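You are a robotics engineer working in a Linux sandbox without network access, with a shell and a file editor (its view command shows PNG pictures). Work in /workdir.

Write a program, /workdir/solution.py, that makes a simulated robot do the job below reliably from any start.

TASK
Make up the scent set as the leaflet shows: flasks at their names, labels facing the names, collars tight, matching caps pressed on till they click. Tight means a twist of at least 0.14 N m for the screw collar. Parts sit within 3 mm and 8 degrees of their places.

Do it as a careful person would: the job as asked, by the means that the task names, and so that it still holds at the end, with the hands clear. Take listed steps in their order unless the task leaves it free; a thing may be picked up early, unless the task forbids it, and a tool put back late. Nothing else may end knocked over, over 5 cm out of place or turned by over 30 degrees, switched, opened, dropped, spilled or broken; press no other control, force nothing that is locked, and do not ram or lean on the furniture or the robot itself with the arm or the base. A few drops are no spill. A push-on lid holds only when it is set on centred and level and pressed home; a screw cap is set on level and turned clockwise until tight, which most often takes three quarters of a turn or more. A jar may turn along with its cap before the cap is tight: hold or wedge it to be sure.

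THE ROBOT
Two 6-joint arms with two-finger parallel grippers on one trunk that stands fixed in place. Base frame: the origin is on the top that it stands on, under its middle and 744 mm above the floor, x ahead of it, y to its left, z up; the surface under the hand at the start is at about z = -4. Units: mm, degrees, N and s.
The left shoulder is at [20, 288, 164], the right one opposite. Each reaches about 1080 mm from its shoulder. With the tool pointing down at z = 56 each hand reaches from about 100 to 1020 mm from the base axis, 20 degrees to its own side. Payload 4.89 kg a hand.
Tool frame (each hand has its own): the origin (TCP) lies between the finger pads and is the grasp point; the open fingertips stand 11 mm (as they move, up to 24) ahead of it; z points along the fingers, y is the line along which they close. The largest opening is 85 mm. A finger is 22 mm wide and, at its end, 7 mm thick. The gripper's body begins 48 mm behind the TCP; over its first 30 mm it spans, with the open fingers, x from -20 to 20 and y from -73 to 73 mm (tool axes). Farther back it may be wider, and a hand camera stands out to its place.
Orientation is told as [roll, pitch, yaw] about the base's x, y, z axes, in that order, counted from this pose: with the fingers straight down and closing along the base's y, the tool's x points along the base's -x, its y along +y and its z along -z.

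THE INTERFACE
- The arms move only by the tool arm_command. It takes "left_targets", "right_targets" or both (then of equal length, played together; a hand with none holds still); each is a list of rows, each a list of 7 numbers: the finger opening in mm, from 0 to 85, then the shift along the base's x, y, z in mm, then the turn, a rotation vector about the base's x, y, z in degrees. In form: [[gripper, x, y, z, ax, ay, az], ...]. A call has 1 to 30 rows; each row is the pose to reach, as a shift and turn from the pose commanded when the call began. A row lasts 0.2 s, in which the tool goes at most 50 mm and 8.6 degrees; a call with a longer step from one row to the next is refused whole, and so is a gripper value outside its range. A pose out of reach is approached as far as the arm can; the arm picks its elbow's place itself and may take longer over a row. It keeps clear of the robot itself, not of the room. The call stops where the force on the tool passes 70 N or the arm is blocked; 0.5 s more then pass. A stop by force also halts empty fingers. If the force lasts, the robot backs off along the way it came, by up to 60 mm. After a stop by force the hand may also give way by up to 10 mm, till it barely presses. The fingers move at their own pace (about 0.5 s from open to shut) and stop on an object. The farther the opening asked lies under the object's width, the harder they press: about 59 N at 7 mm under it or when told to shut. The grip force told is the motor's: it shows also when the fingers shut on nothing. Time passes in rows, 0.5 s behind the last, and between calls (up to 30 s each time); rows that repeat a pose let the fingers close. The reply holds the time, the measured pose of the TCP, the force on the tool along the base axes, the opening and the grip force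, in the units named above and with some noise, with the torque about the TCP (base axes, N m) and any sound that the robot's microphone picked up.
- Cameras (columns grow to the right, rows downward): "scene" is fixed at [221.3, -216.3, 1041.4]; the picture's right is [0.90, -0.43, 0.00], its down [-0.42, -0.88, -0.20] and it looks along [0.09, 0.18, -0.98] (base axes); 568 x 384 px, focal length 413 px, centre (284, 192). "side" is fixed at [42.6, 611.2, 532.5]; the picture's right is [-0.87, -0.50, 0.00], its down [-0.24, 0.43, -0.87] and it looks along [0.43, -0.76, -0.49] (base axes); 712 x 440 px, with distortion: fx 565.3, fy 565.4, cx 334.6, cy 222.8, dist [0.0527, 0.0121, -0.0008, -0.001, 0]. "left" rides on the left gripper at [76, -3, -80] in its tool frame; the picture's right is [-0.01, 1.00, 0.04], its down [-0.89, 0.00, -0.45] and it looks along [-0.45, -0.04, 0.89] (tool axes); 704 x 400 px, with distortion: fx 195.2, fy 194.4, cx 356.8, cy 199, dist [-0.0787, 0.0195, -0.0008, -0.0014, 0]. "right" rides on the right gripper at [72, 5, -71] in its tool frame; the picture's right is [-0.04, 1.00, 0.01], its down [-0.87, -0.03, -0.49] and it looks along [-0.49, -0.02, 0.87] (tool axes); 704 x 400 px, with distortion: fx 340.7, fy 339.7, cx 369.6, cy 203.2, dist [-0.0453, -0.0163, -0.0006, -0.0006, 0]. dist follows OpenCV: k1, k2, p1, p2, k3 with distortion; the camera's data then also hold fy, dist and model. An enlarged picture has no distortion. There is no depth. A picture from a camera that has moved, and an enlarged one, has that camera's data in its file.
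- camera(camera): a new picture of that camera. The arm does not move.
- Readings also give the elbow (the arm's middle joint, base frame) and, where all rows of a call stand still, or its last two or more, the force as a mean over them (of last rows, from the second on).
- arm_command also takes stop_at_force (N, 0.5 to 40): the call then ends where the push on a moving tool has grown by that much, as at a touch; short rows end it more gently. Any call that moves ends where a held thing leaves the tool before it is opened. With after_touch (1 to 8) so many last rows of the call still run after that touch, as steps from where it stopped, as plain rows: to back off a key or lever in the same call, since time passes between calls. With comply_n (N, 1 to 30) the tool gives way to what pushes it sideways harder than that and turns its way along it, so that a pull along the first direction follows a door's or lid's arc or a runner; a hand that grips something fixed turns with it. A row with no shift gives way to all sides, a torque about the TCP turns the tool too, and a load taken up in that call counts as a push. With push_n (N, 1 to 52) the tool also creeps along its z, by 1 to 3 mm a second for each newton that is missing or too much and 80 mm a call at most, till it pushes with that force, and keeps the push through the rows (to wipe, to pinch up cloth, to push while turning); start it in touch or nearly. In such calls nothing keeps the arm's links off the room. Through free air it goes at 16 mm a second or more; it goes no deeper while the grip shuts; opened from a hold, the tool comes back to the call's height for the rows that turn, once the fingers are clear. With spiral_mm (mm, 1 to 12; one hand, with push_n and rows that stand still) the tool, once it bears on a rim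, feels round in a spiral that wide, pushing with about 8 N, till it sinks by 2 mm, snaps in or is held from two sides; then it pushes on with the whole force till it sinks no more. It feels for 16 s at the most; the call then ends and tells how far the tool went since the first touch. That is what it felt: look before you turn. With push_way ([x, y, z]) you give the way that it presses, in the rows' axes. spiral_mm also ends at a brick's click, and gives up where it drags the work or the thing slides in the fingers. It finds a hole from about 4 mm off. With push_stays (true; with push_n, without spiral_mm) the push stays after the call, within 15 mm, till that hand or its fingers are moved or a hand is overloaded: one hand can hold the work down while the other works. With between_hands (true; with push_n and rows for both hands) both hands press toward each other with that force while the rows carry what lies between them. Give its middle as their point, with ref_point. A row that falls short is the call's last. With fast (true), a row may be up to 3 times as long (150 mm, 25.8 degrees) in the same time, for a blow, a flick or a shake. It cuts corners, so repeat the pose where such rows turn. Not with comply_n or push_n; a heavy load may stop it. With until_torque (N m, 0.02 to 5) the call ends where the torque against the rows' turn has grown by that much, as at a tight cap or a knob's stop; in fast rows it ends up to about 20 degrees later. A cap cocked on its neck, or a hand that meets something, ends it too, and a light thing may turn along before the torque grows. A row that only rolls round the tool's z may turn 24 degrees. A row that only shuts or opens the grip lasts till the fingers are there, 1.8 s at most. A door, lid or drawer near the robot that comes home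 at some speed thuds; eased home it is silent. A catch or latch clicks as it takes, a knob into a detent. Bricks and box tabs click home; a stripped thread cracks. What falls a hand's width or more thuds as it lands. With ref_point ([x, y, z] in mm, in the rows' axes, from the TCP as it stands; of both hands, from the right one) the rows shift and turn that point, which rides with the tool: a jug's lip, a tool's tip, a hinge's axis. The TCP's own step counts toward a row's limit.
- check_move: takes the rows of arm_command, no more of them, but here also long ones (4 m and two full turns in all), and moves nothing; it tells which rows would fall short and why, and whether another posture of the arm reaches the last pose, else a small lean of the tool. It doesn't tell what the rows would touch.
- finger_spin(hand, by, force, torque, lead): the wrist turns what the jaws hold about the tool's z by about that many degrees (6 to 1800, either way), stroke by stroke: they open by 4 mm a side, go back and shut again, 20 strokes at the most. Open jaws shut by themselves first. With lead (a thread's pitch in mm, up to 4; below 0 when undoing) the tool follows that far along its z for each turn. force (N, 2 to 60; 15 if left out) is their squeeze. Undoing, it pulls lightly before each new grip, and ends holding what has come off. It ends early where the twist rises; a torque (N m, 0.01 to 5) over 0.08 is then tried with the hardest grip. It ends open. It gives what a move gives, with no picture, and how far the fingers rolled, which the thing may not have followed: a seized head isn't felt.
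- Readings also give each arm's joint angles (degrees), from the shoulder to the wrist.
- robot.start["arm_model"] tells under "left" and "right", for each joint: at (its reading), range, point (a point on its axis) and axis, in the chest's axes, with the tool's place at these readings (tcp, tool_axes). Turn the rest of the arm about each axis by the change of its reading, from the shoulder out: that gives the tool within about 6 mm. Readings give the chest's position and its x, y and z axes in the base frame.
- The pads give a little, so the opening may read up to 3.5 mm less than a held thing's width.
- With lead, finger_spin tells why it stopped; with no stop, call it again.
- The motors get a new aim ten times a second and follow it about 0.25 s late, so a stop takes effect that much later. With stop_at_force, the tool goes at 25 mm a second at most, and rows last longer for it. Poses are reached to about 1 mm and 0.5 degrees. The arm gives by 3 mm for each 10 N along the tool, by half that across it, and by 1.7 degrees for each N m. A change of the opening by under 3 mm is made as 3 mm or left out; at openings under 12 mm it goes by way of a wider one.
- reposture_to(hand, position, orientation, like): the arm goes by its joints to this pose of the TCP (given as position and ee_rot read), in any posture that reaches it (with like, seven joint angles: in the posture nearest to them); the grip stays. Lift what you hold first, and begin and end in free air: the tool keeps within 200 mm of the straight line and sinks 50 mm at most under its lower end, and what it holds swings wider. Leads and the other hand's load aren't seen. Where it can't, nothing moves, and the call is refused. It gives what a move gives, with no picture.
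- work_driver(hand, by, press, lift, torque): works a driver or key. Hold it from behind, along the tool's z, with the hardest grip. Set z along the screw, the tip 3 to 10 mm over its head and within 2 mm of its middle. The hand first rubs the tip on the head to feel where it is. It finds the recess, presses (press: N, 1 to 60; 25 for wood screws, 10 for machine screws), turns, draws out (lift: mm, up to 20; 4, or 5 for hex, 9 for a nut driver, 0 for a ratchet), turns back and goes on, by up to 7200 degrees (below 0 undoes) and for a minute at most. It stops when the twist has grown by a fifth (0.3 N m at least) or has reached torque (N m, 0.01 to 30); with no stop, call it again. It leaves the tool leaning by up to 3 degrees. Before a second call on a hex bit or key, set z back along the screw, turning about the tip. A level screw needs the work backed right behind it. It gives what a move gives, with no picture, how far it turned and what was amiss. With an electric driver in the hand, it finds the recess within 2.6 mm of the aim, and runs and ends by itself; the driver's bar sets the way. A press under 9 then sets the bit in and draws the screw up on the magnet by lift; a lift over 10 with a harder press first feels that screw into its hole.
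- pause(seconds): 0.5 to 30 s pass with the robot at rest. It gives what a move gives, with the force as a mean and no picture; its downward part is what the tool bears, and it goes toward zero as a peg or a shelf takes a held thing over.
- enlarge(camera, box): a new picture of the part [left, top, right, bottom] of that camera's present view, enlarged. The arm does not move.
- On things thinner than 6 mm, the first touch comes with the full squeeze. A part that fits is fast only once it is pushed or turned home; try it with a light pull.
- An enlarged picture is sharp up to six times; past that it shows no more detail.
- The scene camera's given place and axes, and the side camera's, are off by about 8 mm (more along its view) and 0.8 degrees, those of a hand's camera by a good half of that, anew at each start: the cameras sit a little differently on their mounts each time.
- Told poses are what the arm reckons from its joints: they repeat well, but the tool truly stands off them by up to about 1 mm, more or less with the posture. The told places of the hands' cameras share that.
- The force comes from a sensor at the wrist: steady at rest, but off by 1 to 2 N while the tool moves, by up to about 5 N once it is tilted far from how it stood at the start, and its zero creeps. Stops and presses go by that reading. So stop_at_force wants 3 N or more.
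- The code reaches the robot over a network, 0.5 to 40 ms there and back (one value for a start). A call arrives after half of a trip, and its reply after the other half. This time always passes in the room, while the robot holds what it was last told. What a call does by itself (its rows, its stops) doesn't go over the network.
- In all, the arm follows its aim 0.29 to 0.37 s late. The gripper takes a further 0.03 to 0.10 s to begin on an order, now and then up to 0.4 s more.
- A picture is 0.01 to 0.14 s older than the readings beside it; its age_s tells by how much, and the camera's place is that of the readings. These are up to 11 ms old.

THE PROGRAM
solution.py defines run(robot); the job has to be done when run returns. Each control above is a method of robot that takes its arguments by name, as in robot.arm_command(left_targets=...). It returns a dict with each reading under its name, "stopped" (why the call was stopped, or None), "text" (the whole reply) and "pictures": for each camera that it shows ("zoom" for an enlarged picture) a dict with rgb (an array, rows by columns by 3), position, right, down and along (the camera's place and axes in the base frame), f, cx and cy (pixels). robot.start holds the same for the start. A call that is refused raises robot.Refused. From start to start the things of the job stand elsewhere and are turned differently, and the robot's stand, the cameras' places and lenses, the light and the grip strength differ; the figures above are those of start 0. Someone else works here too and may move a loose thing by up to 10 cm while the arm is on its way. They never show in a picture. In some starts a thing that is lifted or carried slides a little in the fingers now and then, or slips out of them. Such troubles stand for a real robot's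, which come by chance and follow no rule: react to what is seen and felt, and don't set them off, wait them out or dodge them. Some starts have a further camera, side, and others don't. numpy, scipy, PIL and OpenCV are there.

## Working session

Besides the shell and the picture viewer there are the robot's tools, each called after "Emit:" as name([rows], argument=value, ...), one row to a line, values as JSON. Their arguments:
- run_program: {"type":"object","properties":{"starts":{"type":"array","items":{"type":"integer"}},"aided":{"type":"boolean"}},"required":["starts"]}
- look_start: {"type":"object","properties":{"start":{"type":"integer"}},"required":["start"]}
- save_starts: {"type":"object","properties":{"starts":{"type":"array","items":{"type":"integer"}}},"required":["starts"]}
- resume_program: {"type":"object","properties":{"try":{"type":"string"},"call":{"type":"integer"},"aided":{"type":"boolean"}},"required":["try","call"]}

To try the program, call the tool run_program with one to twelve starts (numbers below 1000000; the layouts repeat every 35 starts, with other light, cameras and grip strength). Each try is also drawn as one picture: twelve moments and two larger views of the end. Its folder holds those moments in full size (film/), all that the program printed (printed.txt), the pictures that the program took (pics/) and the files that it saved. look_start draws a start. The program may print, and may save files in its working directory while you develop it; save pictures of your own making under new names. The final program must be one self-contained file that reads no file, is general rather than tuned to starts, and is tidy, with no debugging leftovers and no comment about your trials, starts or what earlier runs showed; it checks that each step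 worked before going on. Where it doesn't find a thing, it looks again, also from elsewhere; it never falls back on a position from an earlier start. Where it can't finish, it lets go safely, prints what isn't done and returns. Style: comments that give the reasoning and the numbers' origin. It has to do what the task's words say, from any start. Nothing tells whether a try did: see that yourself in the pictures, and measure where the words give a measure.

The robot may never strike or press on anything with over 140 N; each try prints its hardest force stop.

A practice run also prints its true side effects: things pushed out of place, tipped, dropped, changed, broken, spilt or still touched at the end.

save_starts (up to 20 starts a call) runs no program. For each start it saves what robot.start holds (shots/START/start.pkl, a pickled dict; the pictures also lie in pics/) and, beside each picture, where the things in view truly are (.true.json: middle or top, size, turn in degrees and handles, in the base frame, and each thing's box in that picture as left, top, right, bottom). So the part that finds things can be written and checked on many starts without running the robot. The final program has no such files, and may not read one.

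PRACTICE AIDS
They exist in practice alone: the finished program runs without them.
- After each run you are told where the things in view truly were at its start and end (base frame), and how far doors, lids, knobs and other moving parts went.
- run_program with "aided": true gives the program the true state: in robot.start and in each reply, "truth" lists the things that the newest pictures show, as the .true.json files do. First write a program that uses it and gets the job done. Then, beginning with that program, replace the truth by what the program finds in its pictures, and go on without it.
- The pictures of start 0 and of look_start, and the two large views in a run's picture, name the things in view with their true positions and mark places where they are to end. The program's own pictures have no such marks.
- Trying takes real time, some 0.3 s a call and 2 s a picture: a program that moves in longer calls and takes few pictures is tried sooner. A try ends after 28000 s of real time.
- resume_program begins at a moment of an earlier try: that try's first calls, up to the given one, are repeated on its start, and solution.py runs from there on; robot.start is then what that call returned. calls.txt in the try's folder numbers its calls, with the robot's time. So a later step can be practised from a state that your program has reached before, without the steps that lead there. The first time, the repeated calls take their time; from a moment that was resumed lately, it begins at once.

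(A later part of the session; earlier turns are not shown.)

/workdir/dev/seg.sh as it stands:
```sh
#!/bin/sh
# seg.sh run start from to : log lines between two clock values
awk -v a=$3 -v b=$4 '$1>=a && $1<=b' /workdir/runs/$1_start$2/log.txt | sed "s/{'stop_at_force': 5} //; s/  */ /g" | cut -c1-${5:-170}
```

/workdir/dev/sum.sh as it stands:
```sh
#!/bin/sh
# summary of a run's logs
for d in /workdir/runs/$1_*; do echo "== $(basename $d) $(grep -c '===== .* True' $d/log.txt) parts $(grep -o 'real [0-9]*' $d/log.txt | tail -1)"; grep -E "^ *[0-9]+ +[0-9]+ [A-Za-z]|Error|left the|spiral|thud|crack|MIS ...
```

Emit:
run_program(starts=[140,141,142,143,144,145,146,147,148,149,150,151], aided=true)

```text
start 140: the program ran to its end; ended at 1337 s after 1052 calls; force stops 0; side effects: none; picture: runs/030_start140/film.png
truly, at the start (base frame, mm): rose flask middle [338.0, 209.0, 41.0], turned -140.0 degrees; spray pump middle [454.0, 157.0, 51.0], turned -91.0 degrees; violet flask middle [276.0, 59.0, 41.0], turned -111.0 degrees; spray pump middle [453.0, 108.0, 51.0], turned -129.0 degrees; lime flask middle [357.0, 57.0, 41.0], turned -56.0 degrees; spray pump middle [452.0, 59.0, 51.0], turned -113.0 degrees; amber flask middle [184.0, 140.0, 30.0], turned 101.0 degrees; spray pump middle [451.0, 11.0, 51.0], turned -91.0 degrees; screw collar middle [263.0, -321.0, 17.0], turned -91.0 degrees; pink flask cap middle [438.0, -334.0, 21.0], turned 105.0 degrees; screw collar middle [261.0, -385.0, 17.0], turned -91.0 degrees; purple flask cap middle [410.0, -386.0, 21.0], turned -123.0 degrees; screw collar middle [331.0, -323.0, 17.0], turned -91.0 degrees; green flask cap middle [351.0, -427.0, 21.0], turned -45.0 degrees; screw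 collar middle [423.0, -474.0, 17.0], turned -22.0 degrees; orange flask cap middle [474.0, -202.0, 21.0], turned 150.0 degrees
truly, at the end (base frame, mm): rose flask middle [300.0, -37.0, 50.0], turned -93.0 degrees; spray pump middle [297.0, -104.0, 69.0], turned 177.0 degrees; violet flask middle [297.0, -103.0, 50.0], turned -93.0 degrees; spray pump middle [291.0, -235.0, 69.0], turned -78.0 degrees; lime flask middle [294.0, -169.0, 50.0], turned -93.0 degrees; spray pump middle [299.0, -36.0, 69.0], turned 170.0 degrees; amber flask middle [291.0, -235.0, 50.0], turned -93.0 degrees; spray pump middle [295.0, -169.0, 69.0], turned -124.0 degrees; screw collar middle [291.0, -235.0, 85.0], turned -70.0 degrees; pink flask cap middle [300.0, -37.0, 105.0], turned 150.0 degrees; screw collar middle [297.0, -103.0, 85.0], turned 168.0 degrees; purple flask cap middle [297.0, -103.0, 105.0], turned -63.0 degrees; screw collar middle [294.0, -169.0, 85.0], turned 62.0 degrees; green flask cap middle [294.0, -169.0, 105.0], turned -1.0 degrees; screw collar middle [300.0, -37.0, 85.0], turned -150.0 degrees; orange flask cap middle [291.0, -235.0, 105.0], turned 165.0 degrees

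start 141: the program ran to its end; ended at 1230 s after 859 calls; force stops 0; side effects: none; picture: runs/030_start141/film.png
truly, at the start (base frame, mm): rose flask middle [355.0, 376.0, 27.0], turned -82.0 degrees; spray pump middle [445.0, 292.0, 48.0], turned -91.0 degrees; violet flask middle [273.0, 196.0, 37.0], turned -111.0 degrees; spray pump middle [444.0, 244.0, 48.0], turned -91.0 degrees; lime flask middle [351.0, 194.0, 37.0], turned -56.0 degrees; spray pump middle [443.0, 197.0, 48.0], turned -62.0 degrees; amber flask middle [197.0, 353.0, 27.0], turned 82.0 degrees; spray pump middle [442.0, 150.0, 48.0], turned -91.0 degrees; screw collar middle [261.0, -172.0, 14.0], turned -91.0 degrees; pink flask cap middle [368.0, -318.0, 18.0], turned 72.0 degrees; screw collar middle [261.0, -262.0, 14.0], turned -141.0 degrees; purple flask cap middle [448.0, -174.0, 18.0], turned 20.0 degrees; screw collar middle [327.0, -174.0, 14.0], turned -91.0 degrees; green flask cap middle [370.0, -124.0, 18.0], turned -62.0 degrees; screw collar middle [326.0, -235.0, 14.0], turned -91.0 degrees; orange flask cap middle [353.0, -205.0, 18.0], turned -109.0 degrees
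truly, at the end (base frame, mm): rose flask middle [294.0, 103.0, 47.0], turned -90.0 degrees; spray pump middle [290.0, -89.0, 65.0], turned -102.0 degrees; violet flask middle [293.0, 39.0, 47.0], turned -91.0 degrees; spray pump middle [293.0, 39.0, 65.0], turned -60.0 degrees; lime flask middle [292.0, -25.0, 47.0], turned -93.0 degrees; spray pump middle [295.0, 103.0, 65.0], turned -61.0 degrees; amber flask middle [291.0, -89.0, 47.0], turned -91.0 degrees; spray pump middle [292.0, -25.0, 65.0], turned 164.0 degrees; screw collar middle [293.0, 39.0, 80.0], turned 9.0 degrees; pink flask cap middle [294.0, 103.0, 100.0], turned 131.0 degrees; screw collar middle [294.0, 103.0, 80.0], turned -55.0 degrees; purple flask cap middle [293.0, 39.0, 100.0], turned 49.0 degrees; screw collar middle [291.0, -89.0, 80.0], turned -171.0 degrees; green flask cap middle [292.0, -25.0, 100.0], turned -47.0 degrees; screw collar middle [292.0, -25.0, 80.0], turned -82.0 degrees; orange flask cap middle [291.0, -89.0, 100.0], turned -95.0 degrees

start 142: the program ran to its end; ended at 1339 s after 949 calls; force stops 0; side effects: none; picture: runs/030_start142/film.png
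truly, at the start (base frame, mm): rose flask middle [383.0, 398.0, 40.0], turned 17.0 degrees; spray pump middle [439.0, 347.0, 50.0], turned 103.0 degrees; violet flask middle [252.0, 354.0, 40.0], turned -66.0 degrees; spray pump middle [437.0, 300.0, 50.0], turned -106.0 degrees; lime flask middle [344.0, 252.0, 40.0], turned -57.0 degrees; spray pump middle [436.0, 253.0, 50.0], turned -92.0 degrees; amber flask middle [236.0, 452.0, 12.0], turned -172.0 degrees; spray pump middle [434.0, 206.0, 50.0], turned 110.0 degrees; screw collar middle [248.0, -113.0, 17.0], turned -92.0 degrees; pink flask cap middle [397.0, -191.0, 21.0], turned 171.0 degrees; screw collar middle [432.0, -99.0, 17.0], turned -159.0 degrees; purple flask cap middle [385.0, -43.0, 21.0], turned -148.0 degrees; screw collar middle [350.0, -153.0, 17.0], turned -24.0 degrees; green flask cap middle [391.0, -267.0, 21.0], turned 101.0 degrees; screw collar middle [312.0, -176.0, 17.0], turned -92.0 degrees; orange flask cap middle [228.0, -207.0, 21.0], turned -37.0 degrees
truly, at the end (base frame, mm): rose flask middle [285.0, 162.0, 49.0], turned -92.0 degrees; spray pump middle [281.0, 33.0, 67.0], turned 101.0 degrees; violet flask middle [284.0, 98.0, 49.0], turned -92.0 degrees; spray pump middle [284.0, 97.0, 67.0], turned -62.0 degrees; lime flask middle [281.0, 34.0, 49.0], turned -93.0 degrees; spray pump middle [285.0, 161.0, 67.0], turned -77.0 degrees; amber flask middle [279.0, -30.0, 49.0], turned -92.0 degrees; spray pump middle [278.0, -30.0, 67.0], turned 20.0 degrees; screw collar middle [284.0, 98.0, 82.0], turned -77.0 degrees; pink flask cap middle [285.0, 162.0, 102.0], turned -99.0 degrees; screw collar middle [281.0, 34.0, 82.0], turned -159.0 degrees; purple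 flask cap middle [284.0, 98.0, 102.0], turned -133.0 degrees; screw collar middle [285.0, 162.0, 82.0], turned 34.0 degrees; green flask cap middle [281.0, 34.0, 102.0], turned -139.0 degrees; screw collar middle [279.0, -30.0, 82.0], turned -49.0 degrees; orange flask cap middle [279.0, -30.0, 102.0], turned 38.0 degrees

start 143: the program ran to its end; ended at 1432 s after 1027 calls; force stops 0; side effects: none; picture: runs/030_start143/film.png
truly, at the start (base frame, mm): rose flask middle [301.0, 202.0, 44.0], turned 35.0 degrees; spray pump middle [449.0, 199.0, 55.0], turned -92.0 degrees; violet flask middle [267.0, 103.0, 44.0], turned -112.0 degrees; spray pump middle [447.0, 150.0, 55.0], turned 81.0 degrees; lime flask middle [349.0, 100.0, 44.0], turned -57.0 degrees; spray pump middle [445.0, 101.0, 55.0], turned -66.0 degrees; amber flask middle [249.0, 223.0, 44.0], turned 136.0 degrees; spray pump middle [443.0, 52.0, 55.0], turned -92.0 degrees; screw collar middle [247.0, -280.0, 21.0], turned -92.0 degrees; pink flask cap middle [434.0, -285.0, 25.0], turned 150.0 degrees; screw collar middle [291.0, -387.0, 21.0], turned 3.0 degrees; purple flask cap middle [321.0, -420.0, 25.0], turned -92.0 degrees; screw collar middle [398.0, -166.0, 21.0], turned -96.0 degrees; green flask cap middle [355.0, -499.0, 14.0], turned -56.0 degrees; screw collar middle [346.0, -241.0, 21.0], turned 131.0 degrees; orange flask cap middle [413.0, -374.0, 25.0], turned 64.0 degrees
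truly, at the end (base frame, mm): rose flask middle [288.0, 6.0, 54.0], turned -92.0 degrees; spray pump middle [285.0, -61.0, 73.0], turned -121.0 degrees; violet flask middle [285.0, -61.0, 54.0], turned -92.0 degrees; spray pump middle [282.0, -128.0, 73.0], turned 100.0 degrees; lime flask middle [283.0, -127.0, 54.0], turned -92.0 degrees; spray pump middle [288.0, 6.0, 73.0], turned -143.0 degrees; amber flask middle [280.0, -195.0, 54.0], turned -93.0 degrees; spray pump middle [280.0, -195.0, 73.0], turned -78.0 degrees; screw collar middle [280.0, -195.0, 89.0], turned 104.0 degrees; pink flask cap middle [288.0, 6.0, 110.0], turned -170.0 degrees; screw collar middle [288.0, 6.0, 89.0], turned 178.0 degrees; purple flask cap middle [285.0, -61.0, 110.0], turned 28.0 degrees; screw collar middle [283.0, -127.0, 89.0], turned 20.0 degrees; green flask cap middle [283.0, -127.0, 110.0], turned 64.0 degrees; screw collar middle [285.0, -61.0, 89.0], turned -53.0 degrees; orange flask cap middle [280.0, -195.0, 110.0], turned 108.0 degrees

start 144: the program ran to its end; ended at 1309 s after 902 calls; force stops 0; side effects: none; picture: runs/030_start144/film.png
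truly, at the start (base frame, mm): rose flask middle [347.0, 304.0, 24.0], turned -23.0 degrees; spray pump middle [427.0, 200.0, 44.0], turned -89.0 degrees; violet flask middle [258.0, 98.0, 34.0], turned -109.0 degrees; spray pump middle [428.0, 152.0, 44.0], turned -89.0 degrees; lime flask middle [337.0, 99.0, 34.0], turned -54.0 degrees; spray pump middle [428.0, 105.0, 44.0], turned -89.0 degrees; amber flask middle [281.0, 215.0, 34.0], turned -82.0 degrees; spray pump middle [429.0, 58.0, 44.0], turned -89.0 degrees; screw collar middle [258.0, -271.0, 11.0], turned -89.0 degrees; pink flask cap middle [385.0, -268.0, 15.0], turned 140.0 degrees; screw collar middle [259.0, -333.0, 11.0], turned -89.0 degrees; purple flask cap middle [445.0, -161.0, 15.0], turned -6.0 degrees; screw collar middle [325.0, -270.0, 11.0], turned -89.0 degrees; green flask cap middle [399.0, -492.0, 5.0], turned 67.0 degrees; screw collar middle [326.0, -332.0, 11.0], turned -89.0 degrees; orange flask cap middle [396.0, -306.0, 15.0], turned 72.0 degrees
truly, at the end (base frame, mm): rose flask middle [284.0, 6.0, 44.0], turned -90.0 degrees; spray pump middle [284.0, -187.0, 61.0], turned -123.0 degrees; violet flask middle [284.0, -58.0, 44.0], turned -90.0 degrees; spray pump middle [284.0, -58.0, 61.0], turned -105.0 degrees; lime flask middle [284.0, -122.0, 44.0], turned -90.0 degrees; spray pump middle [284.0, 6.0, 61.0], turned -60.0 degrees; amber flask middle [284.0, -187.0, 44.0], turned -90.0 degrees; spray pump middle [284.0, -123.0, 61.0], turned -29.0 degrees; screw collar middle [284.0, -122.0, 77.0], turned -42.0 degrees; pink flask cap middle [284.0, 6.0, 97.0], turned -116.0 degrees; screw collar middle [284.0, 6.0, 77.0], turned 19.0 degrees; purple flask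 cap middle [284.0, -58.0, 97.0], turned 9.0 degrees; screw collar middle [284.0, -187.0, 77.0], turned -25.0 degrees; green flask cap middle [284.0, -122.0, 97.0], turned -158.0 degrees; screw collar middle [284.0, -58.0, 77.0], turned 95.0 degrees; orange flask cap middle [284.0, -187.0, 97.0], turned 87.0 degrees

start 145: the program ran to its end; ended at 1408 s after 1104 calls; force stops 0; side effects: none; picture: runs/030_start145/film.png
truly, at the start (base frame, mm): rose flask middle [300.0, 169.0, 27.0], turned 113.0 degrees; spray pump middle [441.0, 70.0, 48.0], turned 74.0 degrees; violet flask middle [249.0, 98.0, 38.0], turned 174.0 degrees; spray pump middle [438.0, 23.0, 48.0], turned -92.0 degrees; lime flask middle [344.0, -26.0, 38.0], turned -57.0 degrees; spray pump middle [436.0, -25.0, 48.0], turned -92.0 degrees; amber flask middle [225.0, 140.0, 38.0], turned 20.0 degrees; spray pump middle [434.0, -73.0, 48.0], turned -92.0 degrees; screw collar middle [244.0, -394.0, 15.0], turned -92.0 degrees; pink flask cap middle [426.0, -335.0, 19.0], turned -111.0 degrees; screw collar middle [241.0, -456.0, 15.0], turned -92.0 degrees; purple flask cap middle [353.0, -376.0, 19.0], turned -32.0 degrees; screw collar middle [342.0, -476.0, 15.0], turned 153.0 degrees; green flask cap middle [381.0, -543.0, 19.0], turned -84.0 degrees; screw collar middle [308.0, -459.0, 15.0], turned -92.0 degrees; orange flask cap middle [429.0, -427.0, 19.0], turned 165.0 degrees
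truly, at the end (base frame, mm): rose flask middle [284.0, -116.0, 47.0], turned -92.0 degrees; spray pump middle [285.0, -117.0, 65.0], turned 89.0 degrees; violet flask middle [282.0, -181.0, 47.0], turned -92.0 degrees; spray pump middle [276.0, -311.0, 65.0], turned -79.0 degrees; lime flask middle [279.0, -246.0, 47.0], turned -92.0 degrees; spray pump middle [281.0, -181.0, 65.0], turned -74.0 degrees; amber flask middle [276.0, -311.0, 47.0], turned -93.0 degrees; spray pump middle [278.0, -246.0, 65.0], turned -62.0 degrees; screw collar middle [276.0, -311.0, 81.0], turned -94.0 degrees; pink flask cap middle [284.0, -116.0, 101.0], turned -81.0 degrees; screw collar middle [282.0, -181.0, 81.0], turned -154.0 degrees; purple flask cap middle [282.0, -181.0, 101.0], turned 14.0 degrees; screw collar middle [284.0, -116.0, 81.0], turned -62.0 degrees; green flask cap middle [279.0, -246.0, 101.0], turned -68.0 degrees; screw collar middle [279.0, -246.0, 81.0], turned -103.0 degrees; orange flask cap middle [276.0, -311.0, 101.0], turned -151.0 degrees

start 146: the program ran to its end; ended at 1322 s after 982 calls; force stops 0; side effects: none; picture: runs/030_start146/film.png
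truly, at the start (base frame, mm): rose flask middle [336.0, 287.0, 42.0], turned -21.0 degrees; spray pump middle [428.0, 264.0, 53.0], turned 21.0 degrees; violet flask middle [209.0, 248.0, 42.0], turned -80.0 degrees; spray pump middle [425.0, 214.0, 53.0], turned -101.0 degrees; lime flask middle [325.0, 167.0, 42.0], turned -59.0 degrees; spray pump middle [421.0, 165.0, 53.0], turned -79.0 degrees; amber flask middle [260.0, 325.0, 42.0], turned -69.0 degrees; spray pump middle [393.0, 107.0, 49.0], turned 154.0 degrees; screw collar middle [210.0, -211.0, 18.0], turned -94.0 degrees; pink flask cap middle [335.0, -292.0, 22.0], turned -152.0 degrees; screw collar middle [195.0, -308.0, 18.0], turned 174.0 degrees; purple flask cap middle [257.0, -322.0, 22.0], turned 97.0 degrees; screw collar middle [319.0, -150.0, 18.0], turned 132.0 degrees; green flask cap middle [448.0, -134.0, 22.0], turned -26.0 degrees; screw collar middle [359.0, -324.0, 18.0], turned -1.0 degrees; orange flask cap middle [369.0, -206.0, 22.0], turned -55.0 degrees
truly, at the end (base frame, mm): rose flask middle [261.0, 76.0, 52.0], turned -94.0 degrees; spray pump middle [246.0, -126.0, 70.0], turned -69.0 degrees; violet flask middle [256.0, 8.0, 52.0], turned -95.0 degrees; spray pump middle [250.0, -59.0, 70.0], turned 154.0 degrees; lime flask middle [250.0, -59.0, 52.0], turned -94.0 degrees; spray pump middle [261.0, 76.0, 70.0], turned -51.0 degrees; amber flask middle [246.0, -125.0, 52.0], turned -94.0 degrees; spray pump middle [255.0, 8.0, 70.0], turned 94.0 degrees; screw collar middle [250.0, -59.0, 87.0], turned -173.0 degrees; pink flask cap middle [261.0, 76.0, 107.0], turned -91.0 degrees; screw collar middle [246.0, -125.0, 87.0], turned -175.0 degrees; purple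 flask cap middle [256.0, 8.0, 107.0], turned 97.0 degrees; screw collar middle [261.0, 76.0, 87.0], turned 115.0 degrees; green flask cap middle [250.0, -59.0, 107.0], turned 53.0 degrees; screw collar middle [256.0, 8.0, 87.0], turned 50.0 degrees; orange flask cap middle [246.0, -125.0, 107.0], turned -41.0 degrees

start 147: the program ran to its end; ended at 1309 s after 929 calls; force stops 0; side effects: none; picture: runs/030_start147/film.png
truly, at the start (base frame, mm): rose flask middle [246.0, 395.0, 42.0], turned -97.0 degrees; spray pump middle [450.0, 387.0, 53.0], turned 8.0 degrees; violet flask middle [268.0, 289.0, 42.0], turned -112.0 degrees; spray pump middle [448.0, 338.0, 53.0], turned -92.0 degrees; lime flask middle [350.0, 286.0, 42.0], turned -57.0 degrees; spray pump middle [447.0, 288.0, 53.0], turned -125.0 degrees; amber flask middle [313.0, 430.0, 42.0], turned -108.0 degrees; spray pump middle [445.0, 239.0, 53.0], turned 15.0 degrees; screw collar middle [251.0, -98.0, 18.0], turned -92.0 degrees; pink flask cap middle [423.0, -33.0, 22.0], turned 169.0 degrees; screw collar middle [247.0, -205.0, 18.0], turned -9.0 degrees; purple flask cap middle [396.0, -252.0, 22.0], turned -57.0 degrees; screw collar middle [365.0, -75.0, 18.0], turned 14.0 degrees; green flask cap middle [343.0, -201.0, 22.0], turned -175.0 degrees; screw collar middle [480.0, -112.0, 18.0], turned -53.0 degrees; orange flask cap middle [401.0, -153.0, 22.0], turned 37.0 degrees
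truly, at the end (base frame, mm): rose flask middle [289.0, 192.0, 52.0], turned -92.0 degrees; spray pump middle [286.0, 124.0, 71.0], turned -54.0 degrees; violet flask middle [287.0, 124.0, 52.0], turned -93.0 degrees; spray pump middle [284.0, -11.0, 71.0], turned -62.0 degrees; lime flask middle [285.0, 57.0, 52.0], turned -92.0 degrees; spray pump middle [289.0, 191.0, 71.0], turned -109.0 degrees; amber flask middle [283.0, -11.0, 52.0], turned -92.0 degrees; spray pump middle [285.0, 57.0, 71.0], turned 12.0 degrees; screw collar middle [285.0, 57.0, 87.0], turned 78.0 degrees; pink flask cap middle [289.0, 192.0, 108.0], turned -146.0 degrees; screw collar middle [289.0, 192.0, 87.0], turned -79.0 degrees; purple flask cap middle [287.0, 124.0, 108.0], turned 3.0 degrees; screw collar middle [287.0, 124.0, 87.0], turned -106.0 degrees; green flask cap middle [285.0, 57.0, 108.0], turned -145.0 degrees; screw collar middle [283.0, -11.0, 87.0], turned -161.0 degrees; orange flask cap middle [283.0, -11.0, 108.0], turned 67.0 degrees

start 148: the program ran to its end; ended at 1391 s after 1080 calls; force stops 0; side effects: none; picture: runs/030_start148/film.png
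truly, at the start (base frame, mm): rose flask middle [317.0, 258.0, 39.0], turned -111.0 degrees; spray pump middle [396.0, 239.0, 50.0], turned -90.0 degrees; violet flask middle [220.0, 135.0, 39.0], turned -110.0 degrees; spray pump middle [397.0, 190.0, 50.0], turned -90.0 degrees; lime flask middle [302.0, 135.0, 39.0], turned -55.0 degrees; spray pump middle [397.0, 141.0, 50.0], turned -90.0 degrees; amber flask middle [236.0, 239.0, 39.0], turned 46.0 degrees; spray pump middle [397.0, 92.0, 50.0], turned -90.0 degrees; screw collar middle [217.0, -248.0, 15.0], turned -90.0 degrees; pink flask cap middle [316.0, -228.0, 20.0], turned 63.0 degrees; screw collar middle [218.0, -312.0, 15.0], turned -90.0 degrees; purple flask cap middle [273.0, -333.0, 20.0], turned -60.0 degrees; screw collar middle [437.0, -188.0, 15.0], turned 15.0 degrees; green flask cap middle [339.0, -311.0, 20.0], turned -166.0 degrees; screw collar middle [376.0, -392.0, 15.0], turned -170.0 degrees; orange flask cap middle [419.0, -254.0, 20.0], turned 72.0 degrees
truly, at the end (base frame, mm): rose flask middle [245.0, 39.0, 49.0], turned -91.0 degrees; spray pump middle [245.0, 38.0, 68.0], turned -106.0 degrees; violet flask middle [245.0, -28.0, 49.0], turned -90.0 degrees; spray pump middle [245.0, -95.0, 68.0], turned -74.0 degrees; lime flask middle [245.0, -95.0, 49.0], turned -90.0 degrees; spray pump middle [245.0, -28.0, 68.0], turned -105.0 degrees; amber flask middle [245.0, -161.0, 49.0], turned -90.0 degrees; spray pump middle [245.0, -162.0, 68.0], turned -59.0 degrees; screw collar middle [245.0, -95.0, 84.0], turned -179.0 degrees; pink flask cap middle [245.0, 39.0, 104.0], turned 63.0 degrees; screw collar middle [245.0, -28.0, 84.0], turned -4.0 degrees; purple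 flask cap middle [245.0, -28.0, 104.0], turned 40.0 degrees; screw collar middle [245.0, -161.0, 84.0], turned 151.0 degrees; green flask cap middle [245.0, -95.0, 104.0], turned -121.0 degrees; screw collar middle [245.0, 39.0, 84.0], turned 41.0 degrees; orange flask cap middle [245.0, -161.0, 104.0], turned 72.0 degrees

start 149: the program ran to its end; ended at 1559 s after 1177 calls; force stops 0; side effects: none; picture: runs/030_start149/film.png
truly, at the start (base frame, mm): rose flask middle [379.0, 218.0, 37.0], turned 17.0 degrees; spray pump middle [443.0, 216.0, 48.0], turned -97.0 degrees; violet flask middle [254.0, 134.0, 37.0], turned -117.0 degrees; spray pump middle [438.0, 167.0, 48.0], turned -97.0 degrees; lime flask middle [336.0, 124.0, 37.0], turned -62.0 degrees; spray pump middle [432.0, 118.0, 48.0], turned 36.0 degrees; amber flask middle [191.0, 230.0, 26.0], turned 95.0 degrees; spray pump middle [426.0, 69.0, 48.0], turned 148.0 degrees; screw collar middle [204.0, -250.0, 13.0], turned -97.0 degrees; pink flask cap middle [348.0, -410.0, 17.0], turned 139.0 degrees; screw collar middle [415.0, -257.0, 13.0], turned 156.0 degrees; purple flask cap middle [244.0, -354.0, 17.0], turned 144.0 degrees; screw collar middle [273.0, -258.0, 13.0], turned -97.0 degrees; green flask cap middle [177.0, -352.0, 17.0], turned -179.0 degrees; screw collar middle [430.0, -206.0, 13.0], turned 114.0 degrees; orange flask cap middle [342.0, -349.0, 17.0], turned -102.0 degrees
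truly, at the end (base frame, mm): rose flask middle [267.0, 35.0, 47.0], turned -97.0 degrees; spray pump middle [252.0, -99.0, 65.0], turned -110.0 degrees; violet flask middle [259.0, -32.0, 47.0], turned -97.0 degrees; spray pump middle [259.0, -32.0, 65.0], turned -84.0 degrees; lime flask middle [251.0, -99.0, 47.0], turned -97.0 degrees; spray pump middle [268.0, 35.0, 65.0], turned 68.0 degrees; amber flask middle [244.0, -166.0, 47.0], turned -97.0 degrees; spray pump middle [244.0, -166.0, 65.0], turned 43.0 degrees; screw collar middle [259.0, -32.0, 82.0], turned -133.0 degrees; pink flask cap middle [267.0, 35.0, 102.0], turned 4.0 degrees; screw collar middle [251.0, -99.0, 82.0], turned 109.0 degrees; purple flask cap middle [259.0, -32.0, 102.0], turned 153.0 degrees; screw collar middle [267.0, 35.0, 82.0], turned -161.0 degrees; green flask cap middle [251.0, -99.0, 102.0], turned -85.0 degrees; screw collar middle [244.0, -166.0, 82.0], turned -88.0 degrees; orange flask cap middle [244.0, -166.0, 102.0], turned -42.0 degrees

start 150: the program ran to its end; ended at 1254 s after 914 calls; force stops 0; side effects: none; picture: runs/030_start150/film.png
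truly, at the start (base frame, mm): rose flask middle [343.0, 240.0, 40.0], turned 131.0 degrees; spray pump middle [446.0, 218.0, 50.0], turned -74.0 degrees; violet flask middle [281.0, 88.0, 40.0], turned -108.0 degrees; spray pump middle [445.0, 144.0, 50.0], turned -176.0 degrees; lime flask middle [357.0, 90.0, 40.0], turned -53.0 degrees; spray pump middle [447.0, 98.0, 50.0], turned -88.0 degrees; amber flask middle [292.0, 172.0, 40.0], turned -73.0 degrees; spray pump middle [454.0, 25.0, 50.0], turned 125.0 degrees; screw collar middle [288.0, -272.0, 18.0], turned -88.0 degrees; pink flask cap middle [395.0, -245.0, 21.0], turned 144.0 degrees; screw collar middle [485.0, -216.0, 18.0], turned 63.0 degrees; purple flask cap middle [261.0, -359.0, 21.0], turned 148.0 degrees; screw collar middle [353.0, -270.0, 18.0], turned -88.0 degrees; green flask cap middle [456.0, -475.0, 11.0], turned 133.0 degrees; screw collar middle [447.0, -344.0, 18.0], turned 46.0 degrees; orange flask cap middle [364.0, -397.0, 21.0], turned 33.0 degrees
truly, at the end (base frame, mm): rose flask middle [306.0, -1.0, 49.0], turned -88.0 degrees; spray pump middle [307.0, -2.0, 67.0], turned 179.0 degrees; violet flask middle [308.0, -64.0, 49.0], turned -88.0 degrees; spray pump middle [313.0, -190.0, 67.0], turned -146.0 degrees; lime flask middle [311.0, -127.0, 49.0], turned -88.0 degrees; spray pump middle [310.0, -127.0, 67.0], turned -72.0 degrees; amber flask middle [313.0, -190.0, 49.0], turned -88.0 degrees; spray pump middle [308.0, -64.0, 67.0], turned 142.0 degrees; screw collar middle [308.0, -64.0, 82.0], turned 52.0 degrees; pink flask cap middle [306.0, -1.0, 101.0], turned -171.0 degrees; screw collar middle [313.0, -190.0, 82.0], turned -116.0 degrees; purple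 flask cap middle [308.0, -64.0, 101.0], turned -121.0 degrees; screw collar middle [311.0, -127.0, 82.0], turned 33.0 degrees; green flask cap middle [311.0, -127.0, 101.0], turned -107.0 degrees; screw collar middle [306.0, -1.0, 82.0], turned -82.0 degrees; orange flask cap middle [313.0, -190.0, 101.0], turned 93.0 degrees

start 151: the program ran to its end; ended at 1289 s after 926 calls; force stops 0; side effects: none; picture: runs/030_start151/film.png
truly, at the start (base frame, mm): rose flask middle [281.0, 424.0, 40.0], turned 172.0 degrees; spray pump middle [415.0, 417.0, 50.0], turned 177.0 degrees; violet flask middle [251.0, 297.0, 40.0], turned -104.0 degrees; spray pump middle [420.0, 368.0, 50.0], turned -43.0 degrees; lime flask middle [332.0, 305.0, 40.0], turned -49.0 degrees; spray pump middle [425.0, 320.0, 50.0], turned -84.0 degrees; amber flask middle [220.0, 439.0, 40.0], turned -91.0 degrees; spray pump middle [430.0, 271.0, 50.0], turned 60.0 degrees; screw collar middle [286.0, -82.0, 16.0], turned -84.0 degrees; pink flask cap middle [394.0, -62.0, 20.0], turned 125.0 degrees; screw collar middle [310.0, -189.0, 16.0], turned 73.0 degrees; purple flask cap middle [442.0, -189.0, 20.0], turned 26.0 degrees; screw collar middle [464.0, 10.0, 16.0], turned -168.0 degrees; green flask cap middle [424.0, -278.0, 9.0], turned -143.0 degrees; screw collar middle [369.0, -182.0, 16.0], turned -7.0 degrees; orange flask cap middle [440.0, -79.0, 20.0], turned 155.0 degrees
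truly, at the end (base frame, mm): rose flask middle [284.0, 204.0, 49.0], turned -85.0 degrees; spray pump middle [291.0, 138.0, 68.0], turned 75.0 degrees; violet flask middle [291.0, 138.0, 49.0], turned -85.0 degrees; spray pump middle [304.0, 6.0, 68.0], turned -15.0 degrees; lime flask middle [298.0, 73.0, 49.0], turned -84.0 degrees; spray pump middle [285.0, 204.0, 68.0], turned -39.0 degrees; amber flask middle [305.0, 6.0, 49.0], turned -84.0 degrees; spray pump middle [298.0, 73.0, 68.0], turned -15.0 degrees; screw collar middle [298.0, 73.0, 84.0], turned -110.0 degrees; pink flask cap middle [284.0, 204.0, 104.0], turned 155.0 degrees; purple flask cap middle [291.0, 138.0, 104.0], turned 41.0 degrees; screw collar middle [305.0, 6.0, 84.0], turned -105.0 degrees; green flask cap middle [298.0, 73.0, 104.0], turned -22.0 degrees; orange flask cap middle [305.0, 6.0, 104.0], turned 170.0 degrees; scent set leaflet middle [624.0, 181.0, 127.0], turned -86.0 degrees; small yellow t-shirt middle [515.0, -453.0, 45.0], its own corners (two of the hem, then the upper outer ends) [[531.0, -531.0, 15.0], [512.0, -461.0, 15.0], [605.0, -390.0, 15.0], [447.0, -519.0, 15.0]], the middle of its top edge [525.0, -366.0, 19.0], 20% lying open
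```

```bash
cd /workdir && dev/sum.sh 030 150 8
```

```text
== 030_start140 16 parts real 2428
 431  395    > {} [432.4, 114.2, 220.1] F [-0.1, -0.9, 0.5] w 0.0 {'stopped': 'stopped in row 5 (left hand): the held thing left the tool; the command
 431  395 amber pump: the left arm stopped in row 5 (left hand): the held thing left the tool; the commanded pose is now the measured one
1336 1051 VERDICT OK worst 1.9 tray moved d[0.1 0.5 0.0] r[-0.0 -0.0 -1.4]
== 030_start141 16 parts real 2115
1230  858 VERDICT OK worst 1.4 tray moved d[ 0.3  0.3 -0.0]
== 030_start142 16 parts real 2357
1339  948 VERDICT OK worst 1.0 tray moved d[ 0.3 -0.1  0.0]
== 030_start143 16 parts real 2537
 711  576   feel collar try 0 gap 4.2 MISS
1234  835 rose cap: the fingers, 0 mm apart, don't hold the cap
1432 1026 VERDICT OK worst 1.0 tray moved d[0.8 0.6 0.0]
== 030_start144 16 parts real 2337
1308  901 VERDICT OK worst 1.1 tray moved d[-0.0  0.8  0.0] r[-0.0  0.0 -1.1]
== 030_start145 16 parts real 2497
 555  496 rose collar: the fingers, 0 mm apart, don't hold the collar
1407 1103 VERDICT [('rose flask', 0, [3.0, 1.0, -1.0], 0), ('spray pump', 0, [4.0, -0.0, -1.0], 0), ('screw collar', 0, [3.0, 1.0, -1.0], 0), ('pink f
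== 030_start146 16 parts real 2445
1321  981 VERDICT OK worst 1.5 tray moved d[0.2 0.6 0.0]
== 030_start147 16 parts real 2316
1308  928 VERDICT OK worst 1.4 tray moved d[0.3 0.2 0.0]
== 030_start148 16 parts real 2293
1391 1079 VERDICT OK worst 0.6 tray moved d[ 0.0 -0.1  0.0] r[ 0.0  0.0 -0.2]
== 030_start149 16 parts real 2720
 557  503 rose collar: the fingers, 0 mm apart, don't hold the collar
1559 1176 VERDICT OK worst 1.4 tray moved d[0.8 0.3 0.0]
== 030_start150 16 parts real 2054
1254  913 VERDICT OK worst 1.2 tray moved d[0.4 0.5 0.0]
== 030_start151 16 parts real 2355
1289  925 VERDICT OK worst 1.1 tray moved d[-0.1  0.2 -0.0]
```

```bash
cd /workdir && tail -1 runs/030_start145/log.txt | cut -c150-; grep -E " tray v|solve_camera" runs/030_start145/log.txt | tail -8 | cut -c1-120; for s in 140 144; do grep -E " tray v" runs/030_start$s/log.txt | tail -4 | cut -c1-120; done; dev/seg.sh 030 145 535 600 170
```

```text
flask cap', 0, [3.0, 1.0, -0.0], 0), ('violet flask', 1, [3.0, 1.0, -1.0], 0), ('screw collar', 1, [3.0, 1.0, -1.0], 0), ('purple flask cap', 1, [3.0, 1.0, -0.0], 0), ('lime flask', 2, [3.0, 0.0, -1.0], 0), ('screw collar', 2, [3.0, 0.0, -1.0], 0), ('green flask cap', 2, [3.0, 0.0, -0.0], 0)] worst 3.9 tray moved d[-1.4  0.2 -0.0] r[ 0.0 -0.0  0.1]
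  34   35   solve_camera right 6 [ 278.9 -214.3   29.8] h-2.3 t0.0 s 0.9786 miss 0.13
  63   70   solve_camera left 6 [ 278.8 -214.2   29.2] h-2.7 t0.0 s 0.9780 miss 0.12
 538 486 identify collar gold [111, 113] [ 343.0 -477.9 12.2] 0.93 [ 342.0 -476.8 4.6] h-2.4 t0.3
 544 490 plan [ 341.9 -476.7 31.2] y-38 l0 cost 0.0 span 24 -> [ 283.5 -116.5 163.5] y37 l0 True
 555 496 rose collar: the fingers, 0 mm apart, don't hold the collar
 569 507 match_tray 116 [ 279.4 -213.9 29.8] h-2.4 t0.0 0.74
 586 541 identify collar gold [123, 125] [ 341.9 -476.7 14.4] 0.25 [ 310.5 -463.0 12.9] h43.3 t94.6
 598 551 identify collar gold [127, 129] [ 284.1 -518.2 12.2] 0.92 [ 284.2 -517.4 4.6] h-2.4 t0.2
```

View /workdir/runs/030_start145/film.png

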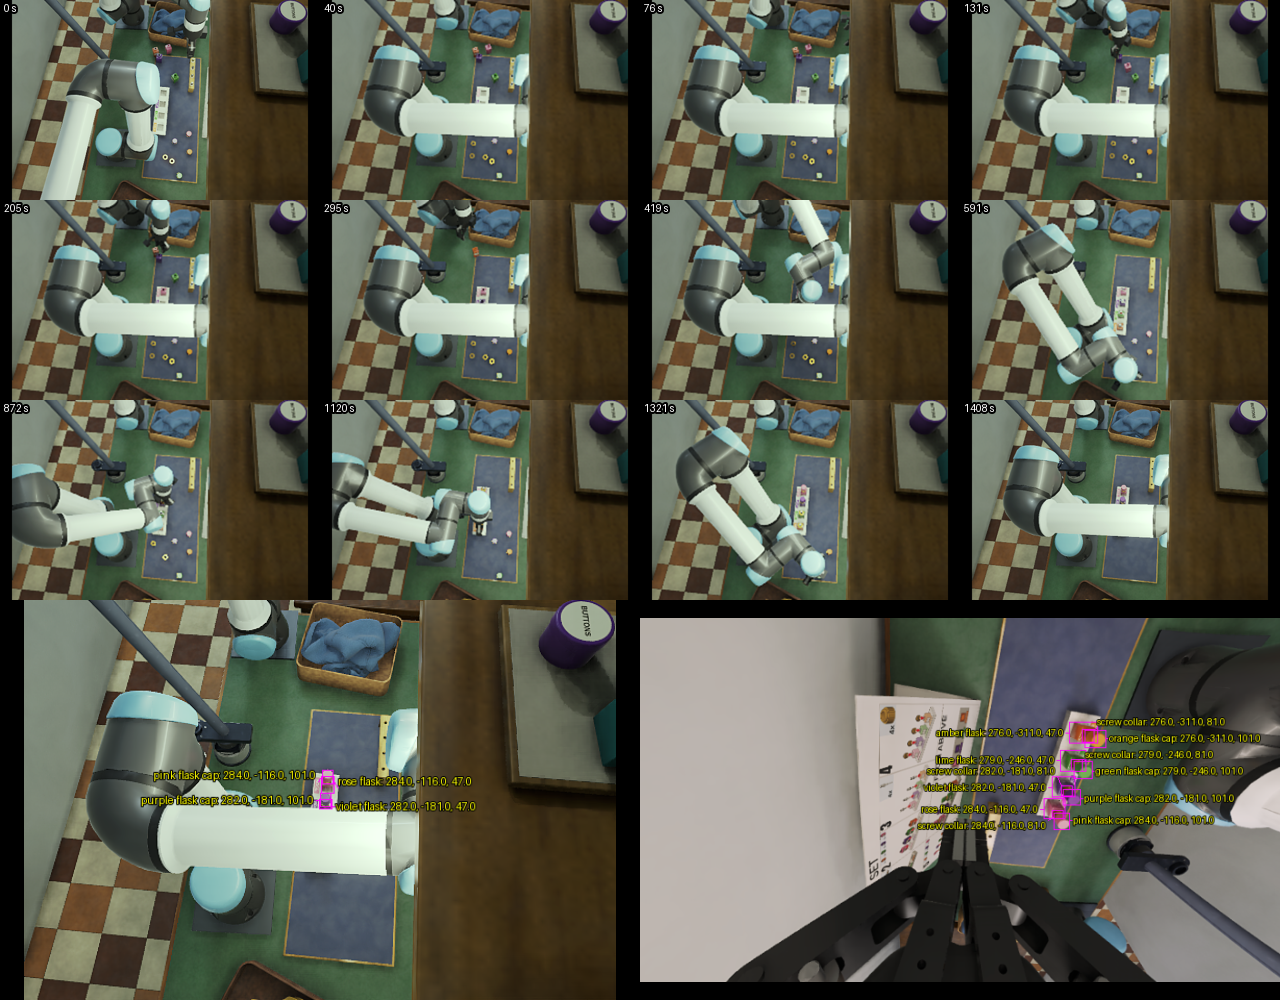

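```bash
cd /workdir && sed -n 140,330p src/b_view.py; cat src/*.py > solution.py; python -m pyflakes solution.py; awk 'length>100' solution.py; wc -l solution.py
```

```text
            back = inverse(frame)
            seen[seen] = ~shape.hides(apply(back, points[seen]), apply(back, self.eye), 0.7)
        return seen

    def unblocked(self):
        """A mask of the pixels that nothing known hides, without the picture's border."""
        blocked = np.any([self.silhouette(*thing) for thing in self.blockers], axis=0)
        return np.pad(np.float32(~blocked)[1:-1, 1:-1], 1)

    def sample(self, image, pixels):
        maps = np.array(pixels, np.float32).reshape(len(pixels), -1, 2)
        values = cv2.remap(image, maps, None, cv2.INTER_LINEAR, borderMode=cv2.BORDER_REPLICATE)
        return values.reshape(pixels.shape[:-1] + image.shape[2:])

    def colours_at(self, points):
        return self.sample(self.rgb, self.project(points)) / self.arm.white

    def silhouette(self, shape, frame, zoom=1.0, corner=(0, 0), size=None):
        mask = np.zeros((self.size if size is None else size)[::-1], np.uint8)
        for piece in shape.pieces:
            pixels = (self.project(apply(frame, piece)) + 0.5) * zoom - 0.5 - corner
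            hull = cv2.convexHull(np.round(np.clip(pixels, -9999, 9999) * 16).astype(np.int32))
            cv2.fillConvexPoly(mask, hull, 1, shift=4)
        return mask

    def edges(self, shape, frame, reach):
        """Look across the shape's outline, by reach to each side, for steps in colour."""
        local, tangents = shape.outline(apply(inverse(frame), self.eye))
        seen = self.sees(apply(frame, local))
        local, tangents = local[seen], tangents[seen]
        if len(local) < 8:
            return None
        points = apply(frame, local)
        pixels, density = self.project(points), self.pixels_per_mm(points)
        along = unit(self.project(apply(frame, local + 0.1 * tangents)) - pixels)
        across = along[:, ::-1] * [1, -1]
        half = int(reach * density.max()) + 3
        offsets = np.arange(-half - 1, half + 2)
        line = pixels[:, None] + offsets[:, None] * across[:, None]
        colours = np.mean([self.sample(self.rgb, line + (side * density[:, None] * along)[:, None])
                           for side in (-0.5, 0, 0.5)], axis=0)
        # The plain step places an edge without bias; as a share of the brightness, it
        # rates edges in shade and in light alike.
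        change = colours[:, 2:] - colours[:, :-2]
        step = length(change)
        contrast = length(change / (colours[:, 1:-1] + 20))[:, 1:-1]
        before, at, after = step[:, :-2], step[:, 1:-1], step[:, 2:]
        peaks = (at >= before) & (at > after) & (contrast > 0.035)
        place = offsets[2:-2] + (before - after) / np.minimum(2 * (before - 2 * at + after), -1e-6)
        away = place / (reach * density[:, None] + 1)
        worth = np.where(peaks, np.sqrt(contrast) * np.exp(-np.minimum(away ** 2, 50)), 0)
        best = np.arange(len(local)), worth.argmax(1)
        strength = np.where(peaks[best], np.minimum(contrast[best] / 0.12, 1), 0)
        found = pixels + across * np.where(peaks[best], place[best], 0)[:, None]
        return Edges(self, local, found, across / density[:, None], strength)


class Edges:
    """Where one view shows the edges that belong to points of a shape."""

    def __init__(self, view, points, pixels, mm_across, strength):
        self.view, self.points, self.pixels = view, points, pixels
        self.mm_across, self.strength = mm_across, strength

    def misses(self, frame):
        pixels = self.view.project(apply(frame, self.points))
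        return ((pixels - self.pixels) * self.mm_across).sum(1)


def varied(frame, change, about=None):
    """The frame after a shift, a turn and a growth (percent). They are told in the pose
    'about', or else along the base's axes from the frame's origin."""
    about = pose(frame[:3, 3]) if about is None else rigid(about)
    step = pose(change[:3], turn(change[3:6]) * (1 + change[6] / 100))
    return about @ step @ inverse(about) @ frame


NEAR = 4, 3, 2, 1.2, 0.7, 0.6  # how far a fit looks for edges, round by round


def fit(views, shape, frame, spread, reaches=NEAR, about=None):
    """Move the shape till its outline lies on the views' edges.

    spread tells how far the first guess may be off in each entry of varied(); 0 is fixed.
    Gives the support (the share of the outline that has an edge under it) and the frame.
    """
    basis = np.diag(np.array(spread, float))[:, np.flatnonzero(spread)]
    state = np.zeros(basis.shape[1])

    def at(state):
        return varied(frame, basis @ state, about)

    for reach in reaches:
        found = [edges for view in views if (edges := view.edges(shape, at(state), reach))]
        if not found:
            return 0.0, frame

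        def misses(state):
            moved = at(state)
            return np.concatenate([edges.misses(moved) for edges in found])

        strength = np.concatenate([edges.strength for edges in found])
        state = solve(misses, state, strength, reach / 3)
    return np.mean(strength * (np.abs(misses(state)) < reaches[-1] * 0.8)), at(state)


def fit_nearby(views, shape, frame, spread, changes, reaches=NEAR, about=None):
    """Like fit, but unless that sits well at once, also from these changes of the frame.
    They count only where they do clearly better, and not just by hiding some of the outline."""
    def merit(support, fitted):
        return (support - 0.5) * len(shape.outline(apply(inverse(fitted), views[0].eye))[0])

    best = fit(views, shape, frame, spread, reaches, about)
    to_beat = merit(best[0] + 0.05, best[1])
    for change in changes:
        if best[0] > 0.85:
            break
        trial = fit(views, shape, varied(frame, change, about), spread, reaches, about)
        if merit(*trial) > to_beat:
            best, to_beat = trial, merit(*trial)
    return best


def each_way(*steps):
    """Changes for varied(): one step at a time, forth and back."""
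    changes = np.eye(7)[:len(steps)] * np.array(steps)[:, None]
    return [sign * change for change in changes if change.any() for sign in (1, -1)]


def solve(misses, state, strength, tolerance):
    """Gauss-Newton with Cauchy weights; the state has a unit prior about zero."""
    for _ in range(4):
        miss = misses(state)
        slopes = np.column_stack([(misses(state + step) - miss) * 100
                                  for step in np.eye(len(state)) / 100])
        weighted = slopes.T * strength / (1 + (miss / tolerance) ** 2)
        state = state - np.linalg.solve(weighted @ slopes + 0.2 * np.eye(len(state)),
                                        weighted @ miss + 0.2 * state)
    return state


def slide(view, shape, frames, evidence, reach, grain=1.0):
    """Slide each frame level to where its silhouette best covers the evidence.

    evidence is a picture from 0 to 1. Gives a (score, frame) pair for each frame; the score is
    the mean evidence inside the silhouette less that in a band round it, as far as seen.
    """
    middle = shape.points.mean(0)
    zoom = 1 / (grain * view.pixels_per_mm(apply(frames[0], middle)))
    clear = view.unblocked()
    layers = [cv2.resize(np.float32(layer), None, fx=zoom, fy=zoom, interpolation=cv2.INTER_AREA)
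              for layer in (evidence * clear, clear)]
    play, results = int(reach / grain), []
    for frame in frames:
        pixels = np.clip(view.project(apply(frame, shape.points)), -view.size, 2 * view.size)
        corner = (pixels.min(0) * zoom).astype(int) - 6
        size = (pixels.max(0) * zoom).astype(int) + 7 - corner
        inside = np.float32(view.silhouette(shape, frame, zoom, corner, size))
        band = cv2.dilate(inside, np.ones((9, 9))) - inside
        cut = np.column_stack([np.eye(2), play - corner])
        windows = [cv2.warpAffine(layer, cut, tuple(size + 2 * play)) for layer in layers]
        means = []
        for area in (inside, band):
            total, seen = (cv2.matchTemplate(window, area, cv2.TM_CCORR) for window in windows)
            means.append(total / np.maximum(seen, area.sum() / 2 + 1))
        _, score, _, best = cv2.minMaxLoc(means[0] - 0.7 * means[1])
        old = apply(frame, middle)
        new = view.at_height(view.project(old) + (np.array(best) - play) / zoom, old[2])
        results.append((score, shifted(frame, new - old)))
    return results


def ranked(results):
    return sorted(results, key=lambda result: -result[0])


def best_of(results):
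    return ranked(results)[0]
1711 solution.py
python3.13: No module named pyflakes
```

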